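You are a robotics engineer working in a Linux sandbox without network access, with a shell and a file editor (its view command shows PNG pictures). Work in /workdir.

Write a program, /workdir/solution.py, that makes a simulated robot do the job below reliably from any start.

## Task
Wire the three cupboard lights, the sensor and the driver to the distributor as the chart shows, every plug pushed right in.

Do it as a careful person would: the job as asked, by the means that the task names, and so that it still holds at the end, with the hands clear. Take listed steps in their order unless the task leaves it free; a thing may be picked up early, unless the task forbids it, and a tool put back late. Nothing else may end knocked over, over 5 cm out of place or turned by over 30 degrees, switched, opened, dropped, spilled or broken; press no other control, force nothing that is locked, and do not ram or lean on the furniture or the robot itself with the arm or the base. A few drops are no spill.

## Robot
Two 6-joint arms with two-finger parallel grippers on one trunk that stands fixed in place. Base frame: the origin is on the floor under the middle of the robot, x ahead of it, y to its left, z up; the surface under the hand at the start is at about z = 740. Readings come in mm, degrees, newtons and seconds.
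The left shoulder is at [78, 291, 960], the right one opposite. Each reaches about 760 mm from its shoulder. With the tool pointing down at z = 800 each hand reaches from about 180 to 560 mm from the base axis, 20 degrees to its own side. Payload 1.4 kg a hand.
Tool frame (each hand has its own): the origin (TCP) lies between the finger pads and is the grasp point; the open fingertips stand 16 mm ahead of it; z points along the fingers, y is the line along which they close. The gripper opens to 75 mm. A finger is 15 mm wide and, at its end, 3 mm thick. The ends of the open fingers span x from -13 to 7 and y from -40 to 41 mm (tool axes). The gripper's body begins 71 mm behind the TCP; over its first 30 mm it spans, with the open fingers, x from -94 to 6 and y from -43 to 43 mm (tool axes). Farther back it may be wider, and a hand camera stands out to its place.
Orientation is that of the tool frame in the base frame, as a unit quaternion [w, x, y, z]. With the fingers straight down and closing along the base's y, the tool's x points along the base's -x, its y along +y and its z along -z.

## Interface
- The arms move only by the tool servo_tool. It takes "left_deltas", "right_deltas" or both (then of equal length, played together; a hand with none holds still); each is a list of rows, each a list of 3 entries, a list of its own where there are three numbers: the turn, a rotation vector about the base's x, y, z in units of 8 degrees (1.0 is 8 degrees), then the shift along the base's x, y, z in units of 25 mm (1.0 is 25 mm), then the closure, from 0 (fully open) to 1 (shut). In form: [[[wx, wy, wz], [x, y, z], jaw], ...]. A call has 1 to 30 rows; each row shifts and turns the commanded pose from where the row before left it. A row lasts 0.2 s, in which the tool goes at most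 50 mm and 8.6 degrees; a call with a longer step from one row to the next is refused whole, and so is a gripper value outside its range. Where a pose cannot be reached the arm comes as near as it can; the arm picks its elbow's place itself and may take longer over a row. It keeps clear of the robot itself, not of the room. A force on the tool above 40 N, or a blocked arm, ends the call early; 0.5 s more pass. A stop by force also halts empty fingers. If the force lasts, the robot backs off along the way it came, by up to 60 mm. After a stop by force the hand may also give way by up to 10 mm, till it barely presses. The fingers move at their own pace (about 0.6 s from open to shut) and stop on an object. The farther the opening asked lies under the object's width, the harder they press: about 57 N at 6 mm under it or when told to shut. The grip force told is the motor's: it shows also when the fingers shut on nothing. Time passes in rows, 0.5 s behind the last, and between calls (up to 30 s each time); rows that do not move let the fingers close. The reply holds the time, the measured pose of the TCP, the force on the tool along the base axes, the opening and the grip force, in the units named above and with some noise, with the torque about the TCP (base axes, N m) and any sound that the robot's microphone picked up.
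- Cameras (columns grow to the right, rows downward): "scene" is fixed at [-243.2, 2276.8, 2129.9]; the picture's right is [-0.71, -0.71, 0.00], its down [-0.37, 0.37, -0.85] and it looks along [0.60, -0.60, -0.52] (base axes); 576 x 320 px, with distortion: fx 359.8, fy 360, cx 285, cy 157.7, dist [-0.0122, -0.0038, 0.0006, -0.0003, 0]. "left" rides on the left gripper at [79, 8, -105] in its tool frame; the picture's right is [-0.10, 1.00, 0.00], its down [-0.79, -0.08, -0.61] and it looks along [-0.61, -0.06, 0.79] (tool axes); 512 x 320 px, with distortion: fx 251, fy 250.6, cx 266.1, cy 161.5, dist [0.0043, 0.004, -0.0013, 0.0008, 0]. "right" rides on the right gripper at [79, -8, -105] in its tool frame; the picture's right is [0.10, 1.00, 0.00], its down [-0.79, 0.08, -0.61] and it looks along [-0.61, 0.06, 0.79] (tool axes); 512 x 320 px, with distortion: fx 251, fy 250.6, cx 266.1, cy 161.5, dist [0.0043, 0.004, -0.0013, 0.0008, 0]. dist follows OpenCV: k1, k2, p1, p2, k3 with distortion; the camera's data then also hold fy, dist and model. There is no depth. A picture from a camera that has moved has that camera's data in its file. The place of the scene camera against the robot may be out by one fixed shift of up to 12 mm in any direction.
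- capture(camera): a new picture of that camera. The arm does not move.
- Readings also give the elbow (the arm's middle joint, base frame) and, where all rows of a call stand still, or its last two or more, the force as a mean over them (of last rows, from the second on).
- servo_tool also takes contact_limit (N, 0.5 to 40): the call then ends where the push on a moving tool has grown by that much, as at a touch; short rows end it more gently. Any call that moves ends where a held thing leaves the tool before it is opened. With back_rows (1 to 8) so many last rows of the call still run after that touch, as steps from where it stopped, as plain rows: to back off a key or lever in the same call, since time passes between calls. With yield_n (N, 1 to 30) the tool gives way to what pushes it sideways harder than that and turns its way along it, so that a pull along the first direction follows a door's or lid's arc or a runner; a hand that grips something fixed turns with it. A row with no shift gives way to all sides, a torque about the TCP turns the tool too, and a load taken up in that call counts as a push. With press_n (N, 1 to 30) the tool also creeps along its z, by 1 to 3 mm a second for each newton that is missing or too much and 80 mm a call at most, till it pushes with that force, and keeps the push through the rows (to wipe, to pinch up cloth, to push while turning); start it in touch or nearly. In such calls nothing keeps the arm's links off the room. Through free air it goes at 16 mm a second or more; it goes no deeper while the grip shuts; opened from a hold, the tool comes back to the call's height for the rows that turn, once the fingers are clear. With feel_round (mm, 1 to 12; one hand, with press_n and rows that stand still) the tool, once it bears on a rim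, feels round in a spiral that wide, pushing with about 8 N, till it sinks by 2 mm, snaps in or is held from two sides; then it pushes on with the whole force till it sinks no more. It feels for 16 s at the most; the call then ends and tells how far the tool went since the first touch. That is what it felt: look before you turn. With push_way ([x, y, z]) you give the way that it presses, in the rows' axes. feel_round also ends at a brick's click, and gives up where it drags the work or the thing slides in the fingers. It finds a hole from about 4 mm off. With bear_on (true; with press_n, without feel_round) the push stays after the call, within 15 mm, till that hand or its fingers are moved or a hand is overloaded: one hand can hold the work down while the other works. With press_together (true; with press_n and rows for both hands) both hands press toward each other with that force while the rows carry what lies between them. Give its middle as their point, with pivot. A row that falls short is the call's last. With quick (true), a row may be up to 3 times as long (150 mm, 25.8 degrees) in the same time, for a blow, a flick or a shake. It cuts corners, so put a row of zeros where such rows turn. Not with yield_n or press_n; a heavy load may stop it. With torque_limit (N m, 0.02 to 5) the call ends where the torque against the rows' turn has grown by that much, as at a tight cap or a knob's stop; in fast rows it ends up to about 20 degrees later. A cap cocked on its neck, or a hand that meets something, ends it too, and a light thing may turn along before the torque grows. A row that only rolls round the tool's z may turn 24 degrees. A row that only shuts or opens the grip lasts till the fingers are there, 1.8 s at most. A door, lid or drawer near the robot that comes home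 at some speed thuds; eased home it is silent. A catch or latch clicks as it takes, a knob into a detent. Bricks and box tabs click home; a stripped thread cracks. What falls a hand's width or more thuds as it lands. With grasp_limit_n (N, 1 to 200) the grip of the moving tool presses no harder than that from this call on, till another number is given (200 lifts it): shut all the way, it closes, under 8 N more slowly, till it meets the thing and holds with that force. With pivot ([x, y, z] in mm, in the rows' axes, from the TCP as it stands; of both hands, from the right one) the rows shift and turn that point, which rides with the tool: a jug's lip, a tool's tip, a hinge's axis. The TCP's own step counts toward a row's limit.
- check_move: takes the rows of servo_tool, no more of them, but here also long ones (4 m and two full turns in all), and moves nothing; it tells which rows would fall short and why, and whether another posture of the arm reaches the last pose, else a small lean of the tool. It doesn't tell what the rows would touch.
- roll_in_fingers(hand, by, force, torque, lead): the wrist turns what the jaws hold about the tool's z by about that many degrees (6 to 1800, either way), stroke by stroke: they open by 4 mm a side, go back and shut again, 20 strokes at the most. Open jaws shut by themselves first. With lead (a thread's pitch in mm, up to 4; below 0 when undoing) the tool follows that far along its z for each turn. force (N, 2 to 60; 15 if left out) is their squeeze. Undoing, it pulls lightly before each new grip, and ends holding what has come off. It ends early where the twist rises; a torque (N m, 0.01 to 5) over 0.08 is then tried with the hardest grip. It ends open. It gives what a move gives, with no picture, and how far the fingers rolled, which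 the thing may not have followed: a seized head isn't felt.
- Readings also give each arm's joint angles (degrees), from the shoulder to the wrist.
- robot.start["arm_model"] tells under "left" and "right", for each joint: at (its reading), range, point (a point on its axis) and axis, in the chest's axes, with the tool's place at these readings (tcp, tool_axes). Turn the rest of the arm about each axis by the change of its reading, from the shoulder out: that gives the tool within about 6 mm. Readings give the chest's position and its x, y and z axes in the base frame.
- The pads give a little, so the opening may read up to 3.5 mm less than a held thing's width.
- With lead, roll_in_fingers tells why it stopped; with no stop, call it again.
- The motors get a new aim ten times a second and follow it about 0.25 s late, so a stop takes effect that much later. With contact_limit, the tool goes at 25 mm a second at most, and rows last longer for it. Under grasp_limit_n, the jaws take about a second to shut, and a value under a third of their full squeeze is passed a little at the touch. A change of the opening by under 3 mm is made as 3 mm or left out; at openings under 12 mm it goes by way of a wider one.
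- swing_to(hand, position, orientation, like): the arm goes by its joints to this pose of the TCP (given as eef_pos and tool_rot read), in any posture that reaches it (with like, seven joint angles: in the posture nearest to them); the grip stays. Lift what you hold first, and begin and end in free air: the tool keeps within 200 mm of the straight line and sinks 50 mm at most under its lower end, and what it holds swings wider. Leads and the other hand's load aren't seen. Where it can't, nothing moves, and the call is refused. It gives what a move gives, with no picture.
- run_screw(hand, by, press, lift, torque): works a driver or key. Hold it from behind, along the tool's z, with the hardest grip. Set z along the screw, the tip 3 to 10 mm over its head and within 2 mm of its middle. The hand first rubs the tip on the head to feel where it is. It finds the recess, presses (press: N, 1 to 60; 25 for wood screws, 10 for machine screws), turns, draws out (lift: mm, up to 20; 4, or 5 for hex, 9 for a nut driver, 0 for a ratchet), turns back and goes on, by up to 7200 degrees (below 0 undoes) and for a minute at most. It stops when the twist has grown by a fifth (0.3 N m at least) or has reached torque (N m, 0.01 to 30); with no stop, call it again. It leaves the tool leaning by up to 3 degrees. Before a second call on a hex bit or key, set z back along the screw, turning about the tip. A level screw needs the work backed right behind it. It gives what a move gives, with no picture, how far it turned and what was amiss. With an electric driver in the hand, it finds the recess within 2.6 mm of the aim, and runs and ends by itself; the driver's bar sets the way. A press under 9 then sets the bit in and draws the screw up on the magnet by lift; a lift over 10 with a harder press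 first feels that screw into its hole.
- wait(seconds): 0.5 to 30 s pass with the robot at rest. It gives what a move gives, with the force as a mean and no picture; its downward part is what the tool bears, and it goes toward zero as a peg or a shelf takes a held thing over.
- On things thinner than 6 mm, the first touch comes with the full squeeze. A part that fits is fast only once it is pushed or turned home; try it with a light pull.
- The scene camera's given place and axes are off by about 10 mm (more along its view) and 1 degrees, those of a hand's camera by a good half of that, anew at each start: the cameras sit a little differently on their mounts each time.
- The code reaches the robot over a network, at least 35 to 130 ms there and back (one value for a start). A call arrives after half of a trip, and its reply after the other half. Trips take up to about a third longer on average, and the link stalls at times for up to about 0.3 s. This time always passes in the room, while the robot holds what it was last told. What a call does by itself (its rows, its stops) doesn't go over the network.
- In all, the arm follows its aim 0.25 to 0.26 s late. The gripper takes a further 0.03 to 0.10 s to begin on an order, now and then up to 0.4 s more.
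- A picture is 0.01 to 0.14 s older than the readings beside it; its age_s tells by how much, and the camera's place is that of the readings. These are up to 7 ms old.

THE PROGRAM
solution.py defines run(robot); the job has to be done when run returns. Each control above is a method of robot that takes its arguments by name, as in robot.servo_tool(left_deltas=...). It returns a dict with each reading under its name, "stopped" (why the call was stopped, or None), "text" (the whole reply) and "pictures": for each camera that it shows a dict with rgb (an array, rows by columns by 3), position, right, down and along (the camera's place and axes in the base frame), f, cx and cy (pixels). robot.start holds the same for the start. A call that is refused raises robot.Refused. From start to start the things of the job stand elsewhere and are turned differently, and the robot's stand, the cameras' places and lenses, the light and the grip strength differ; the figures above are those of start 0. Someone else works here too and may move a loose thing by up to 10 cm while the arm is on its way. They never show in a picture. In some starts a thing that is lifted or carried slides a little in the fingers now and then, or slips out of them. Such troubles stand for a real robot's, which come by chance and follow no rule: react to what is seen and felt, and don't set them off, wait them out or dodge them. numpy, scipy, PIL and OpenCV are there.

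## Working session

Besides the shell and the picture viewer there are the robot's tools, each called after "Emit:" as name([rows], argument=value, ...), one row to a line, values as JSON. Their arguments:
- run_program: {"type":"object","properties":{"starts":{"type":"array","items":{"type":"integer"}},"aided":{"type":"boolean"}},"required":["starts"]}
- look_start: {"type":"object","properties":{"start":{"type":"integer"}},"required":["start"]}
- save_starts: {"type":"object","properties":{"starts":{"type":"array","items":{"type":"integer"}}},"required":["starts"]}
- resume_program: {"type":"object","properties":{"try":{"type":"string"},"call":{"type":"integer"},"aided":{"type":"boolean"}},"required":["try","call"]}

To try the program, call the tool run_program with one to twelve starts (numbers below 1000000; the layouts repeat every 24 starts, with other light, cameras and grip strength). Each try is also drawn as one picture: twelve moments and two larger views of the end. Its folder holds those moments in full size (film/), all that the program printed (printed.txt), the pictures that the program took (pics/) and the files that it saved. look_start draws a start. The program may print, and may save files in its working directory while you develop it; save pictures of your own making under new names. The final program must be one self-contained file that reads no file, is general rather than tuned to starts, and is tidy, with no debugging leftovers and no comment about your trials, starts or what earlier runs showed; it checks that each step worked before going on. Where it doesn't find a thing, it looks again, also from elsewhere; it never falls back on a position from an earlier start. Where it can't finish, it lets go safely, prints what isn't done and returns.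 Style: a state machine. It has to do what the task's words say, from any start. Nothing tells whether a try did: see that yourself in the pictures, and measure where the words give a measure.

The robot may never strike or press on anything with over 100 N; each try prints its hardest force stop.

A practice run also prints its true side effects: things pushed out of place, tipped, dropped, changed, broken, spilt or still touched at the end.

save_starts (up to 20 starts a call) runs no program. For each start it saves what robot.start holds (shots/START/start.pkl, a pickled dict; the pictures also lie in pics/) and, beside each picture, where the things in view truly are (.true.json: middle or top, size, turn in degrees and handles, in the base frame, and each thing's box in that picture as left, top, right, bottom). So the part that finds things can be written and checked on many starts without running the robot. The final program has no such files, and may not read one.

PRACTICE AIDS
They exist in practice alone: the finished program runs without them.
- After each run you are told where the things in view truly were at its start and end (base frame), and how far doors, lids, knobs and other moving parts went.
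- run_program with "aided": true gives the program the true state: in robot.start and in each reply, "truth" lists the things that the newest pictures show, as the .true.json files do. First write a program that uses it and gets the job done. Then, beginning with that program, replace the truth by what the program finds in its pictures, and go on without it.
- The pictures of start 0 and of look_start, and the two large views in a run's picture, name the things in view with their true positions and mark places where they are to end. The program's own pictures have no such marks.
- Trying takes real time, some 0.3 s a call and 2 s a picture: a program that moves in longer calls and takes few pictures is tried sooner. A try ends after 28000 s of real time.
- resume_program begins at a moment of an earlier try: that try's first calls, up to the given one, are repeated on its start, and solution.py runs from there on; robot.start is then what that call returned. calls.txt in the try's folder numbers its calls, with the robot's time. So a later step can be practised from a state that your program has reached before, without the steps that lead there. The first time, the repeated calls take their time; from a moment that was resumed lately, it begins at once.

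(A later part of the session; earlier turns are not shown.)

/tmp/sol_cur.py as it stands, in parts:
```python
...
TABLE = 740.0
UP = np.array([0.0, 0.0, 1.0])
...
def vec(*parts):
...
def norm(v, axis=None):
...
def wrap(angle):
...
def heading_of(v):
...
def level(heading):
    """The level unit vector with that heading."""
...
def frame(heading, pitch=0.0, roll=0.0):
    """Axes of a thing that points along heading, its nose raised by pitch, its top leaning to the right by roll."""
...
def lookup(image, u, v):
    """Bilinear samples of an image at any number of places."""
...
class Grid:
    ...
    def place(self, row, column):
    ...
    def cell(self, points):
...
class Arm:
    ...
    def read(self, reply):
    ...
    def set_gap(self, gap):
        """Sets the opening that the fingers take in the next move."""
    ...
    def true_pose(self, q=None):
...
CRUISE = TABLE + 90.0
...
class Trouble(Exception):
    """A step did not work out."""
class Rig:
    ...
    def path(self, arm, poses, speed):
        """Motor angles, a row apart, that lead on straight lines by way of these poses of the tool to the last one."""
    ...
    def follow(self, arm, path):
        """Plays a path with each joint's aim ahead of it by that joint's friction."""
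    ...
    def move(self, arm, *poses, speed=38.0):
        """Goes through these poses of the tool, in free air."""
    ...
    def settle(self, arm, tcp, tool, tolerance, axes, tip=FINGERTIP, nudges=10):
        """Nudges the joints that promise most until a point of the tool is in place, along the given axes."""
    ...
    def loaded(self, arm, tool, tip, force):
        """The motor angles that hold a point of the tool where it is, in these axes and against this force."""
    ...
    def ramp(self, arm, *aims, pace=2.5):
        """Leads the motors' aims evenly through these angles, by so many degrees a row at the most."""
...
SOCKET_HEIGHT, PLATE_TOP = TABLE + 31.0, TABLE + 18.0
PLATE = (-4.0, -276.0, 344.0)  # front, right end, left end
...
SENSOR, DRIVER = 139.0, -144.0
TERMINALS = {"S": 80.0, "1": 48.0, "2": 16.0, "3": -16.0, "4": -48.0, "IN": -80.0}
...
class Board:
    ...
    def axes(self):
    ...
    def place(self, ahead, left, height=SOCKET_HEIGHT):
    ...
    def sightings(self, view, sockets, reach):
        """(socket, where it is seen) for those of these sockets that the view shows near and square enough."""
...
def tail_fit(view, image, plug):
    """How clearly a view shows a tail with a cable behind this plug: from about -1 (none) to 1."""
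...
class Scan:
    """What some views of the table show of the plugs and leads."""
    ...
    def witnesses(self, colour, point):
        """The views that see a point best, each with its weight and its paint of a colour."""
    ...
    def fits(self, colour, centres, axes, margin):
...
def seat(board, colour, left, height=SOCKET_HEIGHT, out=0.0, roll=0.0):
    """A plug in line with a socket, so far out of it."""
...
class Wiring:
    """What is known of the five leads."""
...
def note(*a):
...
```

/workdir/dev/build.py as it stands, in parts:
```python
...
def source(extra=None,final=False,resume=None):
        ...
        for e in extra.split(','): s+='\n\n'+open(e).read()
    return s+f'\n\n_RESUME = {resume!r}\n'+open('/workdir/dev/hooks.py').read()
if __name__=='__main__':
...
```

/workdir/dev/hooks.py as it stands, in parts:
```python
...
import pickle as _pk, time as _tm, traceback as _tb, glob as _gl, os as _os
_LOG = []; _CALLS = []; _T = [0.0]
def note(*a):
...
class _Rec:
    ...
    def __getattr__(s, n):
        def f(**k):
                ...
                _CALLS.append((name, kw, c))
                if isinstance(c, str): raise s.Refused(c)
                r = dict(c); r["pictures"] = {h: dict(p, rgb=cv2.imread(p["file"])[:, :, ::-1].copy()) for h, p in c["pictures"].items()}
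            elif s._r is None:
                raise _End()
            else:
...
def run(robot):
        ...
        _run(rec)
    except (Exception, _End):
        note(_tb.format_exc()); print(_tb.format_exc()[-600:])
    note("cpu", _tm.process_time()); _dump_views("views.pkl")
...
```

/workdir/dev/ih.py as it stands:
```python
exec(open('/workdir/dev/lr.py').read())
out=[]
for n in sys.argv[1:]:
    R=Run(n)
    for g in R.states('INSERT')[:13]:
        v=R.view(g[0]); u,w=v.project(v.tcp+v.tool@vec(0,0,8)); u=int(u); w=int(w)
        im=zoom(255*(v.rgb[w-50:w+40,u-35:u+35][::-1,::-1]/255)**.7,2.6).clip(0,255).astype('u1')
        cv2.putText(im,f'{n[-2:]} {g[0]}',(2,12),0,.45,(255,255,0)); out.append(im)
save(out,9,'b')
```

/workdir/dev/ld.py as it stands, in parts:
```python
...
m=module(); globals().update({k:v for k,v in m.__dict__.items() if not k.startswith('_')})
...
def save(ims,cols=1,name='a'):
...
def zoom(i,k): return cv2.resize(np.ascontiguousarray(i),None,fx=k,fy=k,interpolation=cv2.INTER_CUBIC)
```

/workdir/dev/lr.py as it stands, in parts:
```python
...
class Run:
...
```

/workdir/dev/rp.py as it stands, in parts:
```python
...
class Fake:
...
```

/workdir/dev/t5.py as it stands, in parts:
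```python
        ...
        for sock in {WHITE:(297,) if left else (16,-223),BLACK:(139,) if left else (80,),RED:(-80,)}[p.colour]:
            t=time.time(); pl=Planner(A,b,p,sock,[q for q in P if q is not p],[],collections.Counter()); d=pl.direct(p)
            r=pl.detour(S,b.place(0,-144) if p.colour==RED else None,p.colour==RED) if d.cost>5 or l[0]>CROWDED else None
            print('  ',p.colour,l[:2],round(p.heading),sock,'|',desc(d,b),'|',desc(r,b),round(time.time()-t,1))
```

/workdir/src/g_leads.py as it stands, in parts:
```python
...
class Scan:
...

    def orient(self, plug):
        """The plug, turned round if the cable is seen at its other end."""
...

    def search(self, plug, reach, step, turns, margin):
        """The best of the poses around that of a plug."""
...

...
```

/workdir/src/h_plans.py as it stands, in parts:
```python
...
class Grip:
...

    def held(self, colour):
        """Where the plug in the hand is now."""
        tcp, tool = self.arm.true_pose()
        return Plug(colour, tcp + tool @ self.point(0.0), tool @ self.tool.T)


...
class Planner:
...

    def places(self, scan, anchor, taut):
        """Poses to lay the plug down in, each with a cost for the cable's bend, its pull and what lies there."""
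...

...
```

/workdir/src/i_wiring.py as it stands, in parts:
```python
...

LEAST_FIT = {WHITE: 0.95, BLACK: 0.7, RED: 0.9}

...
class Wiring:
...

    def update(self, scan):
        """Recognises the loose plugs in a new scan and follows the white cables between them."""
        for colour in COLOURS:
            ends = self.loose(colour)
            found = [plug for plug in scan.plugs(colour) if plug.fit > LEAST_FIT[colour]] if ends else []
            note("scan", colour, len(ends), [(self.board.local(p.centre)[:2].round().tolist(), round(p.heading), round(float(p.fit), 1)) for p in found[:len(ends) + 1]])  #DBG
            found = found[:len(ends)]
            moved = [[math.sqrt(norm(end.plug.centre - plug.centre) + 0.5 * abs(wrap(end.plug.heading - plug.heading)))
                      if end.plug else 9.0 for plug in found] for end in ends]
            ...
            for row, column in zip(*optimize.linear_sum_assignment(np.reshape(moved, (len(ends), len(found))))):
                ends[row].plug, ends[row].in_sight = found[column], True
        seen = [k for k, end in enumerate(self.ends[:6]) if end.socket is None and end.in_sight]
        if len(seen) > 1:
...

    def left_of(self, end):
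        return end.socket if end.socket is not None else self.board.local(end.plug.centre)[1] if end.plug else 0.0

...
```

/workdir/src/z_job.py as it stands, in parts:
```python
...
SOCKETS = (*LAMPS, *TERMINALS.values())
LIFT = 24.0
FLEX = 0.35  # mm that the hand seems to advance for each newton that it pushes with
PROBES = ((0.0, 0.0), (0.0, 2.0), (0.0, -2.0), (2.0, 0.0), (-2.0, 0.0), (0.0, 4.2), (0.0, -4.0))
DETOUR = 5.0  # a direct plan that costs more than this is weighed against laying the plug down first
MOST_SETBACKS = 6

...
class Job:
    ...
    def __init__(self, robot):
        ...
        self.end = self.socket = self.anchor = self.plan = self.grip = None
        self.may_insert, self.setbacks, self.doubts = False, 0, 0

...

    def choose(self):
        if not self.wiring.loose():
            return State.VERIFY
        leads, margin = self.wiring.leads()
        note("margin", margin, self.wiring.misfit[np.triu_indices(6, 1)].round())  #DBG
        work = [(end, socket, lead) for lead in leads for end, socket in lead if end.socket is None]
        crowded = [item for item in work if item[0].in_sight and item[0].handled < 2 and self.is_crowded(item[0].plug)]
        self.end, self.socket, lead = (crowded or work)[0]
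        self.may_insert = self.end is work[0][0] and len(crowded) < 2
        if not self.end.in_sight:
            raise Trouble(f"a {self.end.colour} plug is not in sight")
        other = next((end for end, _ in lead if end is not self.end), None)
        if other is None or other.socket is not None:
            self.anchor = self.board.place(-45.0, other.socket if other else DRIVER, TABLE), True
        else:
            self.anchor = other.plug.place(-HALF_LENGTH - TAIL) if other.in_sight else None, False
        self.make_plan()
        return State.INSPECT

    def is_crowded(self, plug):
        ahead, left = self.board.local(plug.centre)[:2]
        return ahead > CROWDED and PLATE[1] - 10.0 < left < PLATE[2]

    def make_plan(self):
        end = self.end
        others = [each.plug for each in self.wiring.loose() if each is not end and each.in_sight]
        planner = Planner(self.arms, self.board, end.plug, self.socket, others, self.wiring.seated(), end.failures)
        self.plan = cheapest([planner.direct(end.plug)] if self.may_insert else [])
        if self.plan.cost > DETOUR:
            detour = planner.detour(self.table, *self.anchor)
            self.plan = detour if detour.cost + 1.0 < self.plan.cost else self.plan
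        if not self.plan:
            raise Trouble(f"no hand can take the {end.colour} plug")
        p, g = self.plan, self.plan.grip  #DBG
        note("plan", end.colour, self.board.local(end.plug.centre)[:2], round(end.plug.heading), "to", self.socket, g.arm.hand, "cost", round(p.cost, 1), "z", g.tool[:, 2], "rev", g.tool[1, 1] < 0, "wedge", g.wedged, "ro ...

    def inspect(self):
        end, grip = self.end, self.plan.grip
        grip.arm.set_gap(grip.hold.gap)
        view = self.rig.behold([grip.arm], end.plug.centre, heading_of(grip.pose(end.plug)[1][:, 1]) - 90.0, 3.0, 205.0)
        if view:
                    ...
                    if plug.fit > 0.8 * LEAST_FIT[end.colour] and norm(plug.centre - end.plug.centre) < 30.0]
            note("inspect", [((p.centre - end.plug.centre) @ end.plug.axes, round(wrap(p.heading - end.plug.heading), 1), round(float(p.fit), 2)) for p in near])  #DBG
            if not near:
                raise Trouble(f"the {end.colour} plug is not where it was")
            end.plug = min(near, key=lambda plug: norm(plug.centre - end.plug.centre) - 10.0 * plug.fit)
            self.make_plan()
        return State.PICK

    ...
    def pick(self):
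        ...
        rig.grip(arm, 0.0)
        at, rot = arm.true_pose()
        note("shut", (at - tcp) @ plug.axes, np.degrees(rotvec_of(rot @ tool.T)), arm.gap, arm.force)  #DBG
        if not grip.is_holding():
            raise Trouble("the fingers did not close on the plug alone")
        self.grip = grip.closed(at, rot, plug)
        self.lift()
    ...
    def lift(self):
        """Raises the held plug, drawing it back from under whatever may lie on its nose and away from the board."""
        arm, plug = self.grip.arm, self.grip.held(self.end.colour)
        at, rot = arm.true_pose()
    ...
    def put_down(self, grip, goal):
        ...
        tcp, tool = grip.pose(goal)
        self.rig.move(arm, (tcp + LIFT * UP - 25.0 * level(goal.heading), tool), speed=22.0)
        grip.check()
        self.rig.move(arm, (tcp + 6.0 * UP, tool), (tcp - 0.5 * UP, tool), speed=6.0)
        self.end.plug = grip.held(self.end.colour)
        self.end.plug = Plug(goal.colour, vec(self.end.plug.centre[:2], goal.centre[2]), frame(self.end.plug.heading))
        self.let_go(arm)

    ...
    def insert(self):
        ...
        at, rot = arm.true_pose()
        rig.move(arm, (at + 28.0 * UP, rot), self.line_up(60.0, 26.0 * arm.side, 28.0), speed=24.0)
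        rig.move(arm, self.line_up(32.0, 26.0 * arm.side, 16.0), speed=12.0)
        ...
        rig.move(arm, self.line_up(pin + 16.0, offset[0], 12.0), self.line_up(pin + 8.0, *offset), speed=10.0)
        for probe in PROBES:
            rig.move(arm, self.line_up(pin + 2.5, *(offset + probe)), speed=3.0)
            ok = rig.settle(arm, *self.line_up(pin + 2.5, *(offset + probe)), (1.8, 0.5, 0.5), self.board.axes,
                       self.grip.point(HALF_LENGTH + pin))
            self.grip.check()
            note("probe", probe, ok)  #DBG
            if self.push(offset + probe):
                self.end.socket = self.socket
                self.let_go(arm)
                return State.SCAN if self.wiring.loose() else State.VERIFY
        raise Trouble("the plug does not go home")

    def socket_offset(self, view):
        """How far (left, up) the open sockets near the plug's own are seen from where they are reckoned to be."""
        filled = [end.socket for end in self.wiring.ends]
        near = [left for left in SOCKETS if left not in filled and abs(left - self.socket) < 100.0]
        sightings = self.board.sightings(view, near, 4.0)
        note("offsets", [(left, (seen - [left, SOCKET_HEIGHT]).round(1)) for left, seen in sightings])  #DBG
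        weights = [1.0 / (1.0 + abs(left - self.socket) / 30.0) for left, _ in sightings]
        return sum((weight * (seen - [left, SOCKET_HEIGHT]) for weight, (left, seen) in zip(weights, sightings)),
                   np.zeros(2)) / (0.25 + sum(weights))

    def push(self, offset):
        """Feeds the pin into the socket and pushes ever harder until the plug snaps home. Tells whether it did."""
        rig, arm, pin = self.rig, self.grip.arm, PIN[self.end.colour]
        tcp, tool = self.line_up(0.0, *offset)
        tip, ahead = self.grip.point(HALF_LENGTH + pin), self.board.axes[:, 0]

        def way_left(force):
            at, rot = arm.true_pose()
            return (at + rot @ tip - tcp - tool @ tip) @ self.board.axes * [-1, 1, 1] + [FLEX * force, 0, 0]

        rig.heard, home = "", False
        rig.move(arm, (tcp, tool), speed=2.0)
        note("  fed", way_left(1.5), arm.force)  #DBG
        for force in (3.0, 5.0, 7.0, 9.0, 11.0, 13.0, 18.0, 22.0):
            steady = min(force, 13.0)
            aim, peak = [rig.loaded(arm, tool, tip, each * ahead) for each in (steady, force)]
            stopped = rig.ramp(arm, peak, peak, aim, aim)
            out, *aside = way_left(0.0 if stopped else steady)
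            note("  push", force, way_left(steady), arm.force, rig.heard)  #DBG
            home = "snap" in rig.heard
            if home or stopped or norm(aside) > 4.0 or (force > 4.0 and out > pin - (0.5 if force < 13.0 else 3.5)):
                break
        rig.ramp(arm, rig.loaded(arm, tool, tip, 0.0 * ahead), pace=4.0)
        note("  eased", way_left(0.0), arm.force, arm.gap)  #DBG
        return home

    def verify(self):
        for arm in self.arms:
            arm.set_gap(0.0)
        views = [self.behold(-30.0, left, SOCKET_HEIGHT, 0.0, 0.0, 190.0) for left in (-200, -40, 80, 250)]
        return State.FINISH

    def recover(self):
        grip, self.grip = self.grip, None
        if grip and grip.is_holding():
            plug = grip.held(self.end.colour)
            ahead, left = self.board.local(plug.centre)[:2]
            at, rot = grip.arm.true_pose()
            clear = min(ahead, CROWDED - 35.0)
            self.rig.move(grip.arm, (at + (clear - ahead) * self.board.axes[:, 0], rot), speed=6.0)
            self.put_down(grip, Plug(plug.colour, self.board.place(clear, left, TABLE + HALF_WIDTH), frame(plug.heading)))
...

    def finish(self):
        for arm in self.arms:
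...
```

View /workdir/view/b.png

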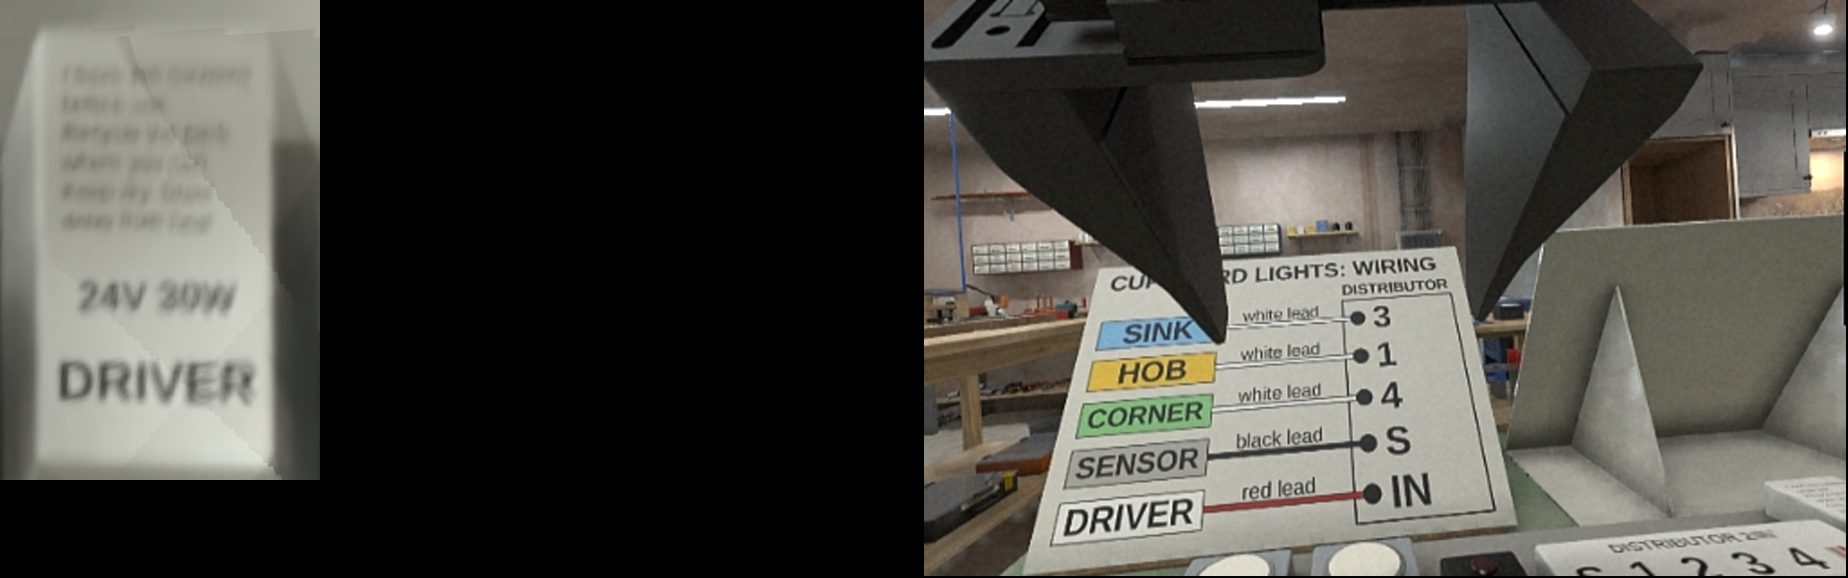

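```bash
cd /workdir
cat > dev/t10.py <<'EOF'
exec(open('/workdir/dev/lr.py').read())
R=Run(sys.argv[1]); b=R.board
socks=[(297,WHITE),(213,WHITE),(139,BLACK),(80,BLACK),(48,WHITE),(16,WHITE),(-16,WHITE),(-48,WHITE),(-80,RED),(-223,WHITE)]
for g in R.states('SCAN')[::2]+R.states('VERIFY'):
    V=[R.view(k) for k in g]; S=Scan(V,b); line=f'{g[0]:5d}'
    for left,col in socks:
        p=seat(b,col,left); W=S.witnesses(col,p.place(-15.0))
        t=sum(w*tail_fit(v,im,p) for w,v,im in W)/(1e-30+sum(w[0] for w in W))
        holes=sum(len(b.sightings(v,[left],3.0)) for v in V)
        line+=f' |{t:5.2f} {S.fits(col,p.centre[None],p.axes[None],1.5)[0]:4.1f} h{holes}'
    print(line)
save([zoom(v.rgb[::-1,::-1],1.2) for v in V],2,'b')
EOF
python3 dev/t10.py 016_start26
```

```text
   69 |-0.78  0.0 h3 |-0.89  0.0 h3 |-0.75  0.0 h0 |-0.69  0.0 h3 |-0.96  0.0 h5 |-0.95  0.0 h5 |-0.87  0.0 h2 |-0.90  0.0 h2 |-0.95  0.0 h3 |-0.85  0.0 h1
  130 |-0.38  0.0 h2 |-0.92  0.0 h3 |-0.74  0.1 h0 |-0.60  0.0 h2 |-0.98  0.0 h3 |-0.95  0.0 h4 |-0.91  0.0 h3 |-0.84  0.0 h2 |-0.99  0.0 h1 |-0.92  0.0 h3
  223 |-0.44  0.0 h2 |-0.93  0.0 h3 | 0.41  0.4 h0 |-0.83  0.0 h2 |-0.97  0.0 h3 |-0.94  0.0 h4 |-0.91  0.0 h3 |-0.82  0.1 h2 |-0.99  0.0 h1 |-0.93  0.0 h3
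  477 |-0.77  0.0 h2 |-0.87  0.0 h1 | 0.55  0.3 h0 | 0.55  0.2 h0 |-0.94  0.0 h2 |-0.93  0.0 h1 |-0.85  0.0 h1 |-0.89  0.0 h2 |-1.00  0.0 h3 |-0.74  0.0 h1
  625 | 0.80  0.3 h0 |-0.93  0.0 h1 | 0.48  0.3 h0 | 0.64  0.2 h0 |-0.94  0.0 h2 |-0.92  0.0 h1 | 0.81  0.2 h0 |-0.87  0.0 h2 |-1.00  0.0 h3 |-0.74  0.0 h1
  725 | 0.84  0.3 h0 | 0.85  0.2 h0 | 0.48  0.3 h0 | 0.60  0.2 h0 | 0.88  0.4 h0 |-0.89  0.0 h1 | 0.71  0.2 h0 |-0.87  0.0 h2 |-1.00  0.0 h3 |-0.74  0.0 h1
  922 | 0.68  0.2 h0 | 0.84  0.4 h0 | 0.46  0.1 h0 | 0.59  0.2 h0 | 0.87  0.4 h0 |-0.89  0.0 h5 | 0.83  0.3 h0 |-0.65  0.0 h2 |-0.95  0.0 h3 | 0.85  0.3 h0
 1124 | 0.61  0.2 h0 | 0.83  0.3 h0 | 0.42  0.1 h0 | 0.65  0.2 h0 | 0.78  0.3 h0 |-0.90  0.0 h4 | 0.81  0.3 h0 | 0.33  0.1 h0 |-0.92  0.0 h1 | 0.78  0.3 h0
 1171 | 0.91  0.4 h0 | 0.91  0.5 h0 | 0.57  0.3 h0 | 0.76  0.3 h0 | 0.88  0.5 h0 |-0.84  0.0 h1 | 0.90  0.5 h0 | 0.80  0.4 h0 | 0.97  0.6 h0 | 1.00  0.5 h0
```

View /workdir/view/b.png

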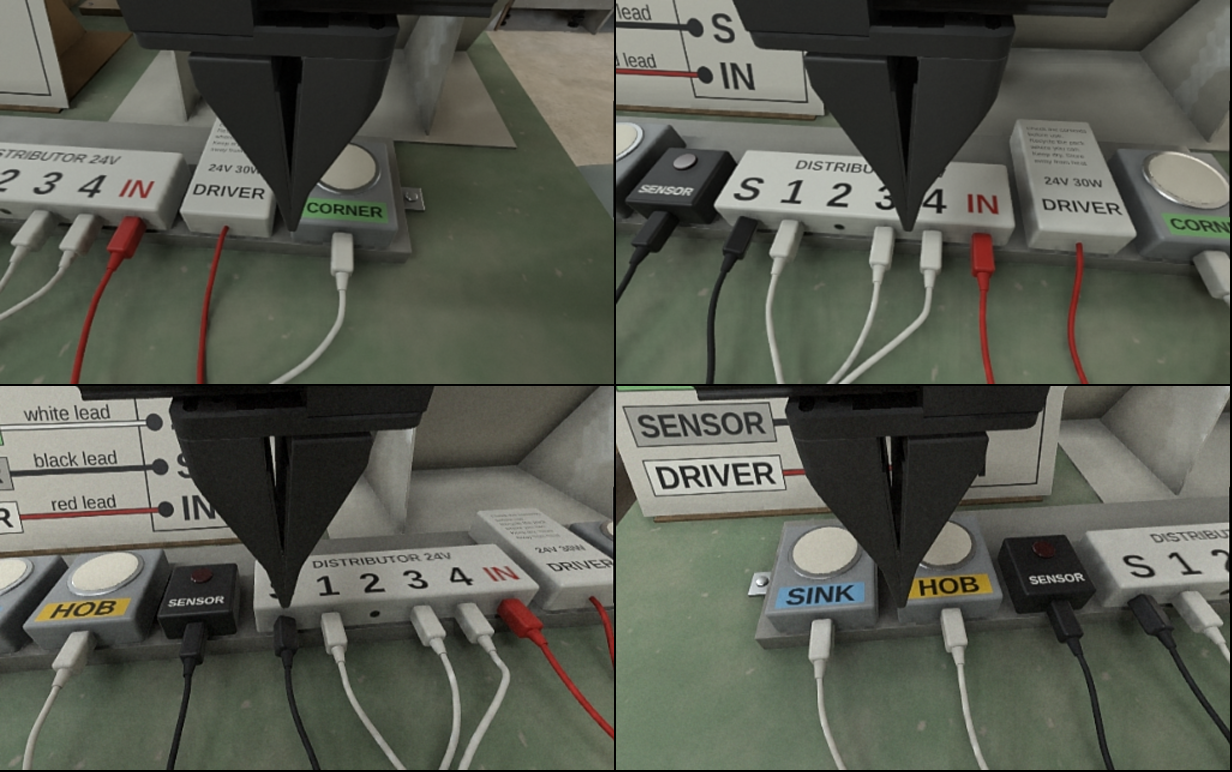

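```bash
cd /workdir && python3 - <<'EOF'
def sub(f,a,b,n=1):
    s=open(f).read(); assert s.count(a)>=1,(f,a); open(f,'w').write(s.replace(a,b) if n==0 else s.replace(a,b,n))
def between(f,a,b,new):
    s=open(f).read(); i=s.index(a); j=s.index(b,i) if b else len(s); open(f,'w').write(s[:i]+new+s[j:])
f='src/g_leads.py'
between(f,'    def orient(self','    def search(self','''    def tail(self, plug):
        """How clearly the views show a tail with a cable behind this plug, or 0 if none of them can tell."""
        witnesses = self.witnesses(plug.colour, plug.place(-HALF_LENGTH))
        return (sum(weight * tail_fit(view, image, plug) for weight, view, image in witnesses)
                / (1e-30 + sum(weight for weight, _, _ in witnesses)))

    def orient(self, plug):
        """The plug, turned round if the cable is seen at its other end."""
        plug.surety = self.tail(plug) - self.tail(plug.reversed())
        return plug if plug.surety > 0 else plug.reversed()

''')
f='src/i_wiring.py'
sub(f,'{WHITE: 0.95, BLACK: 0.7, RED: 0.9}','{WHITE: 0.85, BLACK: 0.55, RED: 0.8}')
sub(f,'''collections.Counter()
''','''collections.Counter()

    def see(self, plug):
        """Takes a new sighting of the plug, weighing its direction against the one that was known."""
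        if self.plug and norm(self.plug.centre - plug.centre) < 30.0:
            plug.surety += 0.6 * self.plug.surety * (plug.axes[:, 0] @ self.plug.axes[:, 0])
        self.plug, self.in_sight = plug if plug.surety >= 0 else plug.reversed(), True
''')
sub(f,'''                ends[row].plug, ends[row].in_sight = found[column], True
''','''                ends[row].see(found[column])
''')
sub(f,'0.5 * abs(wrap(end.plug.heading - plug.heading))','0.5 * min(abs(wrap(end.plug.heading - plug.heading)), 60.0)')
sub(f,'''round(float(p.fit), 1)) for''','''round(float(p.fit), 1), round(float(p.surety), 1)) for''')
sub(f,'''    def update(self, scan):
        """Recognises the loose plugs in a new scan and follows the white cables between them."""
''','''    def check_seats(self, scan):
        """Counts a plug as loose again if a scan shows its socket empty."""
        for end in self.ends:
            if end.socket is not None and scan.tail(seat(self.board, end.colour, end.socket)) < -0.25:
                print(f"A {end.colour} plug has come out of its socket.")
                note("OUT", end.socket)  #DBG
                end.plug, end.socket = Plug(end.colour, self.board.place(-60.0, end.socket, TABLE), np.eye(3)), None

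    def update(self, scan):
        """Recognises the loose plugs in a new scan and follows the white cables between them."""
        self.check_seats(scan)
''')
between(f,'    def left_of(self',None,'''    def where(self, end):
        """Where an end is, as (ahead, left)."""
        if end.socket is not None:
            return vec(0.0, end.socket)
        return self.board.local(end.plug.centre)[:2] if end.plug else vec(TABLE_FRONT, 0.0)

    def share_out(self, leads, circuits):
        """Gives each circuit a lead, as lists of (end, socket); empty if the seated ends do not allow it.

        The leads that lie nearer to the board go first, so that none ends under those that are wired before it.
        """
        options = []
        for order, flips in itertools.product(itertools.permutations(leads), itertools.product((1, -1), repeat=len(leads))):
            shares = [list(zip(lead[::flip], circuit)) for lead, flip, circuit in zip(order, flips, circuits)]
            if all(end.socket in (None, socket) for share in shares for end, socket in share):
                options.append((sum(rank * self.where(end)[0] + (self.where(end)[1] - socket) ** 2 / 5000.0
                                    for rank, share in enumerate(shares) for end, socket in share), shares))
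        return min(options, key=lambda option: option[0], default=(math.inf, []))[1]

    def leads(self):
        """Each lead as a list of (end, socket), in the order of work, and how sure a half-wired lead's pairing is."""
        options = []
        for pairs in pairings(list(range(6))):
            shares = self.share_out([[self.ends[k] for k in pair] for pair in pairs], self.circuits)
            if shares:
                options.append((sum(self.misfit[pair] for pair in pairs), shares))
        (cost, leads), *others = sorted(options, key=lambda option: option[0])
        begun = [lead for lead in leads if sum(end.socket is None for end, _ in lead) == 1]
        margin = min((other - cost for other, shares in others if any(lead not in shares for lead in begun)), default=math.inf)
        leads = leads + self.share_out([self.ends[6:8]], [(SENSOR, TERMINALS["S"])])
        for lead in leads:
            (first, first_socket), (second, second_socket) = lead
            if norm(self.where(second) - (0.0, first_socket)) > norm(self.where(first) - (0.0, second_socket)):
                lead.reverse()
        return leads + [[(self.ends[8], TERMINALS["IN"])]], margin
''')

f='src/h_plans.py'
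between(f,'    def places(self',None,'''    def places(self, scan, anchor, taut, stow):
        """Poses to lay the plug down in, each with a cost for the cable's bend, its pull and what lies there.

        To stow the plug is to lay it before its own socket, where other leads will pass it by.
        """
        board, plug = self.board, self.plug
        grid = board.plan(0.0, TABLE_LEFT, TABLE + 3.0, (130, 475), 2.0)
        clutter = np.clip(scan.picture(grid)[0].max(2) - 0.25, 0.0, 1.0)
        footprint = np.meshgrid(np.arange(-24.0, 30.0, 3.0), np.arange(-18.0, 19.0, 3.0))
        needed = wrap(board.heading - plug.heading)
        for angle in [0.0, *np.copysign(np.arange(20.0, abs(needed) + 10.0, 15.0), needed)]:
            chord = 110.0 * np.sinc(angle / 360.0)
            natural = plug.centre - 110.0 * level(plug.heading) + chord * level(plug.heading + angle / 2)
            middle = board.place(-75.0, self.socket, plug.centre[2]) if stow else natural
            for shift in itertools.product(np.arange(-7, 8) * (12.0 if stow else 20.0), repeat=2):
                goal = Plug(plug.colour, middle + board.axes @ vec(shift, 0.0), frame(plug.heading + angle))
                local = board.local(goal.centre)
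                stretch = -math.inf if anchor is None else norm(goal.place(-HALF_LENGTH - TAIL - 25.0) - anchor) + 25.0
                stretch -= CABLE[plug.colour]
                if local[0] < CROWDED - 20.0 and on_table(local, 45.0) and not (taut and stretch > -25.0):
                    rows, columns = grid.cell(goal.place(*footprint))
                    bend = abs(needed - angle) / 25.0 + abs(shift[1]) / 25.0 if stow else abs(angle) / 60.0
                    yield (norm(shift) / 40.0 + bend + max(stretch, 0.0) / 60.0 + 40.0 * lookup(clutter, columns, rows).mean()
                           + 5.0 * any(norm(other.centre - goal.centre) < 45.0 for other in self.loose)), goal

    def detour(self, plans, places):
        """A plan that lays the plug where it can go on to its socket, or else on the way to such a place."""
        plans = sorted(filter(None, plans), key=lambda plan: plan.cost)
        plans = [plan for arm, way in itertools.product(self.arms, (-1, 1)) for plan in
                 [each for each in plans if each.grip.arm is arm and way * each.grip.tool[1, 1] > 0][:3]]
        closed = [plan.grip.closed(*plan.grip.pose(self.plug), self.plug) for plan in plans]

        def carry(cost, goal):
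            return cheapest(Plan(cost + plan.cost + self.strain(grip, goal), plan.grip, goal=goal)
                            for plan, grip in zip(plans, closed))

        best, least = cheapest([]), cheapest(plans).cost
        places = sorted(places, key=lambda place: place[0])
        for cost, goal in places:
            if cost + least >= best.cost - 1.0:
                break
            plan = carry(cost, goal)
            if plan.cost < best.cost:
                spring = math.copysign(5.0 + abs(wrap(goal.heading - self.plug.heading)) / 6.0, wrap(goal.heading - self.board.heading))
                plan.cost += max(self.direct(Plug(goal.colour, goal.centre, frame(goal.heading + angle)), BODY_HOLDS[:1]).cost
                                 for angle in (0.0, spring))
                best = cheapest([best, plan])
        if best:
            return best
        stage = self.board.place(-110.0, self.socket)
        places = [(0.3 * cost + norm(goal.centre - stage) / 40.0 + abs(wrap(goal.heading - self.board.heading)) / 20.0, goal)
                  for cost, goal in places if norm(goal.centre - self.plug.centre) > 30.0]
        return next(filter(None, (carry(*place) for place in sorted(places, key=lambda place: place[0]))), best)
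''')

f='src/z_job.py'
sub(f,'PROBES = ((0.0, 0.0), (0.0, 2.0), (0.0, -2.0), (2.0, 0.0), (-2.0, 0.0), (0.0, 4.2), (0.0, -4.0))',
 '''PROBES = ((0.0, 0.0), (0.0, -2.5), (0.0, 2.5), (2.2, 0.0), (-2.2, 0.0))  # (left, up) from where the socket should be
STEADY_PUSH, PUSHES = 10.0, (4.0, 7.0, 10.0, 13.0, 16.0, 19.0, 22.0, 25.0)  # N; above the steady one in pulses''')
sub(f,'self.may_insert, self.setbacks, self.doubts = False, 0, 0','self.may_insert = self.stow = False\n        self.setbacks = self.doubts = 0')
between(f,'    def choose(self','    def inspect(self','''    def choose(self):
        if not self.wiring.loose():
            return State.VERIFY
        leads, margin = self.wiring.leads()
        note("margin", margin, self.wiring.misfit[np.triu_indices(6, 1)].round())  #DBG
        if margin < SURE_PAIRING and self.doubts < 3:
            self.doubts += 1
            raise Trouble("it is not clear which white plugs share a lead")
        work = [(end, socket, lead) for lead in leads for end, socket in lead if end.socket is None]
        current = work[0][2]
        low, high = sorted((current[0][1], current[-1][1]))
        looped = [end for end, socket, _ in work if end.colour not in (WHITE, current[0][0].colour) and low < socket < high]
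        astray = [(end, socket, lead) for end, socket, lead in work if end.in_sight and end.handled < 2 and
                  (self.is_crowded(end) or end in looped and abs(self.wiring.where(end)[1] - socket) > 70.0)]
        self.end, self.socket, lead = astray[-1] if astray else work[0]
        self.may_insert, self.stow = lead is current and len(astray) < 2, self.end in looped
        if not self.end.in_sight:
            raise Trouble(f"a {self.end.colour} plug is not in sight")
        other = next((end for end, _ in lead if end is not self.end), None)
        if other is None or other.socket is not None:
            self.anchor = self.board.place(-45.0, other.socket if other else DRIVER, TABLE), True
        else:
            self.anchor = other.plug.place(-HALF_LENGTH - TAIL) if other.in_sight else None, False
        self.make_plan()
        return State.INSPECT

    def is_crowded(self, end):
        ahead, left = self.wiring.where(end)
        return ahead > CROWDED and PLATE[1] - 10.0 < left < PLATE[2]

    def planner(self, plug):
        others = [end.plug for end in self.wiring.loose() if end is not self.end and end.in_sight]
        return Planner(self.arms, self.board, plug, self.socket, others, self.wiring.seated(), self.end.failures)

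    def make_plan(self, sure=True):
        end, planner = self.end, self.planner(self.end.plug)
        self.plan = cheapest([planner.direct(end.plug)] if self.may_insert and sure else [])
        if self.plan.cost > DETOUR:
            detour = planner.detour(planner.grips(), planner.places(self.table, *self.anchor, self.stow))
            self.plan = detour if detour.cost + 1.0 < self.plan.cost else self.plan
        if not self.plan:
            raise Trouble(f"no hand can take the {end.colour} plug")
        p, g = self.plan, self.plan.grip  #DBG
        note("plan", end.colour, self.board.local(end.plug.centre)[:2].round(), round(end.plug.heading), "to", self.socket, g.arm.hand, "cost", round(p.cost, 1), "z", g.tool[:, 2], "rev" * int(g.tool[1, 1] < 0), "wedge" * g.wedged, "along", round(g.hold.along), "roll", p.roll, "goal", p.goal and (self.board.local(p.goal.centre)[:2].round().tolist(), round(p.goal.heading)))  #DBG

''')
sub(f,'''            end.plug = min(near, key=lambda plug: norm(plug.centre - end.plug.centre) - 10.0 * plug.fit)
            self.make_plan()
''','''            end.see(min(near, key=lambda plug: norm(plug.centre - end.plug.centre) - 10.0 * plug.fit))
            self.make_plan(sure=end.plug.surety > 0.6 or end.handled > 2)
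''')
sub(f,'round(float(p.fit), 2)) for p in near','round(float(p.fit), 2), round(float(p.surety), 2)) for p in near')
sub(f,'DETOUR = 5.0','SURE_PAIRING = 25.0\nDETOUR = 5.0')
sub(f,'''        self.end.plug = grip.held(self.end.colour)
        self.end.plug = Plug(goal.colour, vec(self.end.plug.centre[:2], goal.centre[2]), frame(self.end.plug.heading))
''','''        self.end.plug = grip.below(self.end.plug)
''')
sub('src/h_plans.py','''    def held(self, colour):
        """Where the plug in the hand is now."""
        tcp, tool = self.arm.true_pose()
        return Plug(colour, tcp + tool @ self.point(0.0), tool @ self.tool.T)
''','''    def below(self, plug):
        """The plug in the hand as it would lie on the table straight below."""
        tcp, tool = self.arm.true_pose()
        return Plug(plug.colour, vec((tcp + tool @ self.point(0.0))[:2], TABLE + HALF_WIDTH),
                    frame(heading_of(tool @ self.tool[0])), plug.fit, plug.surety)
''')
sub(f,'self.grip.held(self.end.colour)','self.grip.below(self.end.plug)')
between(f,'        for probe in PROBES:','    def socket_offset(','''        for probe in PROBES:
            rig.move(arm, self.line_up(pin + 2.5, *(offset + probe)), speed=3.0)
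            if self.way_left(offset)[0] < pin - 1.5:
                break
            rig.settle(arm, *self.line_up(pin + 2.5, *(offset + probe)), (1.8, 0.5, 0.5), self.board.axes,
                       self.grip.point(HALF_LENGTH + pin), nudges=8)
            self.grip.check()
            note("probe", probe)  #DBG
            if self.push(offset + probe):
                self.end.socket, self.doubts = self.socket, 0
                self.let_go(arm)
                return State.SCAN if self.wiring.loose() else State.VERIFY
        raise Trouble("the plug does not go home")

    def way_left(self, offset, force=0.0):
        """How far the held plug seems to be from home, as (out, left, up), while the hand pushes with this force."""
        (at, rot), (tcp, tool) = self.grip.arm.true_pose(), self.line_up(0.0, *offset)
        tip = self.grip.point(HALF_LENGTH + PIN[self.end.colour])
        return (at + rot @ tip - tcp - tool @ tip) @ self.board.axes * [-1, 1, 1] + [FLEX * force, 0, 0]

''')
between(f,'    def push(self','    def finish(','''    def push(self, offset):
        """Feeds the pin into the socket and pushes ever harder until the plug snaps home. Tells whether it did."""
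        rig, arm, pin = self.rig, self.grip.arm, PIN[self.end.colour]
        tcp, tool = self.line_up(0.0, *offset)
        tip, ahead = self.grip.point(HALF_LENGTH + pin), self.board.axes[:, 0]
        rig.heard, outs = "", []
        rig.move(arm, (tcp, tool), speed=2.0)
        note("  fed", self.way_left(offset, 1.5), arm.force)  #DBG
        for force in PUSHES:
            steady = min(force, STEADY_PUSH)
            aim, peak = [rig.loaded(arm, tool, tip, each * ahead) for each in (steady, force)]
            stopped = rig.ramp(arm, peak, peak, peak, aim, aim, aim) if force > steady else rig.ramp(arm, aim, aim)
            out, *aside = self.way_left(offset, 0.0 if stopped else steady)
            outs.append(out)
            note("  push", force, self.way_left(offset, steady), arm.force, rig.heard)  #DBG
            on_face = force > 5.0 and out > pin + 0.5 or force > 12.0 and out > max(pin - 2.5, outs[0] - 0.5)
            if "snap" in rig.heard or on_face or norm(aside) > 4.0 + steady / 4.0 or (stopped and "force" in stopped):
                break
        rig.ramp(arm, rig.loaded(arm, tool, tip, 0.0 * ahead), pace=4.0)
        note("  eased", self.way_left(offset), arm.force, arm.gap)  #DBG
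        return "snap" in rig.heard

    def verify(self):
        for arm in self.arms:
            arm.set_gap(0.0)
        views = [self.behold(-30.0, left, SOCKET_HEIGHT, 0.0, 0.0, 190.0) for left in (-200, -40, 80, 250)]
        self.wiring.check_seats(Scan([view for view in views if view], self.board))
        return State.SCAN if self.wiring.loose() else State.FINISH

    def recover(self):
        grip, self.grip = self.grip, None
        if grip and grip.is_holding():
            self.lay_aside(grip)
        for arm in self.arms:
            if arm.true_pose()[0][2] < CRUISE:
                self.let_go(arm)
        if self.setbacks > MOST_SETBACKS:
            return State.FINISH
        return State.SCAN if self.wiring else State.CHART if len(self.views) > 2 else State.SURVEY

    def lay_aside(self, grip):
        """Draws the held plug back from the board and lays it on a clear spot."""
        at, rot = grip.arm.true_pose()
        back = min(CROWDED - 15.0 - self.board.local(grip.below(self.end.plug).centre)[0], 0.0)
        self.rig.follow(grip.arm, self.rig.path(grip.arm, [(at + back * self.board.axes[:, 0], rot)], 5.0))
        grip.check()
        planner = self.planner(grip.below(self.end.plug))
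        plan = planner.detour([Plan(0.0, grip)], planner.places(self.table, *self.anchor, False))
        self.put_down(grip, plan.goal or planner.plug)

''')
sub(f,'MOST_SETBACKS = 6','MOST_SETBACKS = 5')
sub('dev/t5.py',"pl.detour(S,b.place(0,-144) if p.colour==RED else None,p.colour==RED) if d.cost>5 or","pl.detour(pl.grips(),pl.places(S,b.place(-45,-144,740) if p.colour==RED else None,p.colour==RED,p.colour!=WHITE)) if p.colour!=WHITE or d.cost>5 or")
EOF
python3 dev/t5.py 13 0 2 2>&1 | grep -v '| None 0' | cut -c1-200
```

```text
13 [491.  18.   0.]
   white [-28. 391.] 75 297 | l c0.2 z[0.5, 0.0, -0.87] rev0 a-3 w0 roll0 | l c1.8 z[0.17, 0.0, -0.98] rev0 a-3 w0 roll0.0 -> [-88. 391.] h75 0.6
   white [ -26. -226.] -92 16 | r c1.3 z[0.37, 0.0, -0.93] rev0 a-3 w0 roll0 | r c2.4 z[-0.17, 0.0, -0.98] rev1 a-3 w0 roll0.0 -> [ -86. -226.] h-92 0.5
   white [ -26. -226.] -92 -223 | r c1.3 z[0.37, 0.0, -0.93] rev0 a-3 w0 roll0 | r c3.2 z[-0.17, 0.0, -0.98] rev1 a-3 w0 roll0.0 -> [ -87. -224.] h-72 0.9
   white [-16. 248.] 88 297 | None | l c8.4 z[-0.17, -0.24, -0.96] rev1 a-35 w0 roll0.0 -> [-96. 248.] h88 0.5
   black [-30. -49.] -86 80 | l c0.1 z[0.5, 0.0, -0.87] rev0 a-3 w0 roll0 | l c1.2 z[0.17, 0.0, -0.98] rev0 a-3 w0 roll0.0 -> [-75.  80.] h-6 0.5
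   black [-39. 253.] 89 139 | l c10.8 z[0.37, 0.0, -0.93] rev0 a-7 w0 roll0 | l c5.4 z[0.17, -0.24, -0.96] rev0 a-3 w0 roll0.0 -> [-75. 139.] h9 0.7
   red [-159. -270.] 142 -80 | None | l c4.5 z[-0.67, 0.0, -0.74] rev1 a-3 w0 roll0.0 -> [-75. -80.] h76 1.2
0 [468.  20.   0.]
   black [-16. 290.] 86 139 | None | l c3.0 z[0.01, -0.24, -0.97] rev0 a-3 w1 roll0.0 -> [-75. 139.] h6 0.5
   black [-15. -14.] -82 80 | None | l c3.5 z[0.04, 0.24, -0.97] rev0 a-3 w1 roll0.0 -> [-75.  80.] h-2 0.3
   red [-189. -252.] 139 -80 | None | r c2.7 z[-0.17, 0.0, -0.98] rev0 a-3 w0 roll0.0 -> [-75. -80.] h-1 0.7
2 [491. -77.   0.]
   white [-174.  -65.] -101 -223 | None | r c2.9 z[-0.17, 0.0, -0.98] rev1 a-3 w0 roll0.0 -> [-161. -104.] h-66 1.0
   white [-109.  -59.] -103 -223 | None | r c2.1 z[-0.17, 0.0, -0.98] rev1 a-3 w0 roll0.0 -> [-76. -59.] h-68 0.9
   white [-26. 406.] 79 297 | l c0.2 z[0.5, 0.0, -0.87] rev0 a-3 w0 roll0 | l c2.2 z[0.17, 0.0, -0.98] rev0 a-3 w0 roll0.0 -> [-86. 446.] h79 0.8
   black [-92. 240.] 113 139 | r c0.7 z[0.62, 0.0, -0.79] rev0 a-3 w0 roll0 | r c3.8 z[0.17, -0.24, -0.96] rev0 a-3 w0 roll0.0 -> [-87. 139.] h3 0.7
   black [-15. -47.] 109 80 | None | r c3.9 z[-0.08, -0.23, -0.97] rev0 a-2 w1 roll0.0 -> [-75.  80.] h-1 0.3
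   red [-133. -227.] 150 -80 | None | r c5.5 z[0.17, -0.0, -0.98] rev1 a-3 w0 roll0.0 -> [-75. -92.] h85 0.8
```

```bash
cd /workdir && python3 - <<'EOF'
def sub(f,a,b,n=1):
    s=open(f).read(); assert s.count(a)>=1,(f,a); open(f,'w').write(s.replace(a,b) if n==0 else s.replace(a,b,n))
f='src/z_job.py'
sub(f,'''        self.rig.move(arm, (tcp + LIFT * UP - 25.0 * level(goal.heading), tool), speed=22.0)
''','''        at, rot = arm.true_pose()
        over = tcp + LIFT * UP - 25.0 * level(goal.heading)
        rise = min(norm(over - at) / 4.0, CARRY - LIFT) * UP
        self.rig.move(arm, (at + rise, rot), (over + rise, tool), (over, tool), speed=20.0)
''')
sub(f,'LIFT = 24.0','LIFT, CARRY = 24.0, 52.0')
sub(f,'(at + 28.0 * UP, rot), self.line_up(60.0','(at + (CARRY - LIFT) * UP, rot), self.line_up(60.0')
sub('dev/hooks.py','''            elif s._r is None:
''','''            elif s._r is None or _T[0] > _T0[0] + _LIMIT:
''')
sub('dev/hooks.py','_T = [0.0]','_T = [0.0]; _T0 = [0.0]; _LIMIT = 1450')
sub('dev/hooks.py','''                if isinstance(c, str): raise s.Refused(c)
''','''                if isinstance(c, str): raise s.Refused(c)
                _T0[0] = c.get("t", _T0[0])
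''')
sub('dev/hooks.py','''    except (Exception, _End):
        note(_tb.format_exc()); print(_tb.format_exc()[-600:])''','''    except _End:
        note("TIME LIMIT"); print("dev time limit")
    except Exception:
        note(_tb.format_exc()); print(_tb.format_exc()[-600:])''')
EOF
cat dev/rp.py | head -30; python3 dev/build.py dev - && cat > dev/t11.py <<'EOF'
"""dry: choose() on a recorded scan"""
exec(open('/workdir/dev/lr.py').read())
R=Run(sys.argv[1]); m.note=lambda *a: print(*a)
J=Job.__new__(Job); J.arms=R.arms; J.board=R.board; J.wiring=Wiring(R.board,{297.:'3',213.:'1',-223.:'4'}); J.doubts=0
J.table=Scan([R.view(k) for k in R.states('SCAN')[0]],R.board); J.wiring.update(J.table)
for lead in J.wiring.leads()[0]: print([(J.wiring.where(e).round().tolist(),s) for e,s in lead])
for i in range(16):
    if J.choose()!=State.INSPECT: break
    if J.plan.goal: J.end.plug=J.plan.goal; J.end.handled+=1
    else: J.end.socket=J.socket
EOF
python3 dev/t11.py 016_start29 | grep -v margin | cut -c1-190
```

```text
"""replay helpers: load(run) -> fake robot; module(run or None) -> namespace"""
import pickle,glob,sys,os,cv2,numpy as np
sys.path.insert(0,'/workdir/dev')
np.set_printoptions(precision=2,suppress=True,linewidth=220)
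class End(BaseException): pass
class Fake:
    class Refused(Exception): pass
    def __init__(s,run,limit=None):
        s.start,s.calls=pickle.load(open(f'{run}/calls.pkl','rb')); s.i=0; s.limit=limit or len(s.calls); s.run=run
        s.pics=sorted([f for f in glob.glob(f'{run}/pics/*.png') if not os.path.basename(f).startswith('000_')],key=lambda f:int(os.path.basename(f).split('_')[0])); s.k=0
    def __getattr__(s,n):
        def f(**k):
            if s.i>=s.limit: raise End()
            name,kw,r=s.calls[s.i]
            if name!=n or set(kw)!=set(k): print('diverged at',s.i,name,n); raise End()
            s.i+=1
            if isinstance(r,str): raise s.Refused(r)
            r=dict(r); r['pictures']={h:dict(p) for h,p in r['pictures'].items()}
            for h,p in r['pictures'].items():
                assert h in s.pics[s.k],(h,s.pics[s.k]); p['rgb']=cv2.imread(s.pics[s.k])[:,:,::-1].copy(); s.k+=1
            return r
        return f
def module(run=None,extra=None):
    import build,types
    m=types.ModuleType('sol'); sys.modules['sol']=m
    src=open(f'{run}/solution.py').read() if run else build.source(extra if extra else '/workdir/dev/norun.py')
    open('/tmp/sol_cur.py','w').write(src)
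    exec(compile(src,'/tmp/sol_cur.py','exec'),m.__dict__); return m
1935 lines
scan white 6 [([-209.0, -161.0], -96, 1.8, 1.5), ([-36.0, 375.0], 78, 1.8, 1.2), ([-92.0, 252.0], 88, 1.7, 1.3), ([-143.0, -84.0], -100, 1.7, 1.3), ([-85.0, -220.0], -90, 1.7, 1.4), ([-172.0
scan black 2 [([-43.0, 257.0], 90, 1.3, 1.0), ([-39.0, -44.0], -85, 1.2, 0.7)]
scan red 1 [([-152.0, -273.0], 142, 1.9, 1.5)]
[([-85.0, -220.0], -16.0), ([-92.0, 252.0], 297.0)]
[([-143.0, -84.0], 48.0), ([-36.0, 375.0], 213.0)]
[([-172.0, 309.0], -48.0), ([-209.0, -161.0], -223.0)]
[([-39.0, -44.0], 80.0), ([-43.0, 257.0], 139.0)]
[([-152.0, -273.0], -80.0)]
plan black [-43. 257.] 90 to 139.0 left cost 1.9 z [ 0.17  0.   -0.98]   along -3 roll 0.0 goal ([-123.0, 139.0], -5)
plan black [-39. -44.] -85 to 80.0 left cost 1.8 z [ 0.17  0.   -0.98]   along -3 roll 0.0 goal ([-75.0, 80.0], -5)
plan white [ -85. -220.] -90 to -16.0 left cost 0.5 z [ 0.5   0.   -0.87]   along -3 roll 0 goal None
plan white [-92. 252.] 88 to 297.0 left cost 0.5 z [ 0.5   0.   -0.87]   along -3 roll 0 goal None
plan white [-143.  -84.] -100 to 48.0 left cost 0.1 z [ 0.5   0.   -0.87]   along -3 roll 0 goal None
plan white [-36. 375.] 78 to 213.0 left cost 0.2 z [ 0.5   0.   -0.87]   along -3 roll 0 goal None
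plan red [-152. -273.] 142 to -80.0 left cost 5.1 z [-0.67  0.   -0.74] rev  along -3 roll 0.0 goal ([-99.0, -80.0], 77)
plan white [-172.  309.] 84 to -48.0 left cost 0.2 z [ 0.5   0.   -0.87]   along -3 roll 0 goal None
plan white [-209. -161.] -96 to -223.0 left cost 2.6 z [ 0.5   0.   -0.87]   along -3 roll -24 goal None
plan black [-123.  139.] -5 to 139.0 left cost 0.2 z [ 0.5   0.   -0.87]   along -3 roll 0 goal None
plan black [-75.  80.] -5 to 80.0 left cost 0.1 z [ 0.5   0.   -0.87]   along -3 roll 0 goal None
plan red [-99. -80.] 77 to -80.0 right cost 0.1 z [ 0.5   0.   -0.87]   along -3 roll 0 goal None
```

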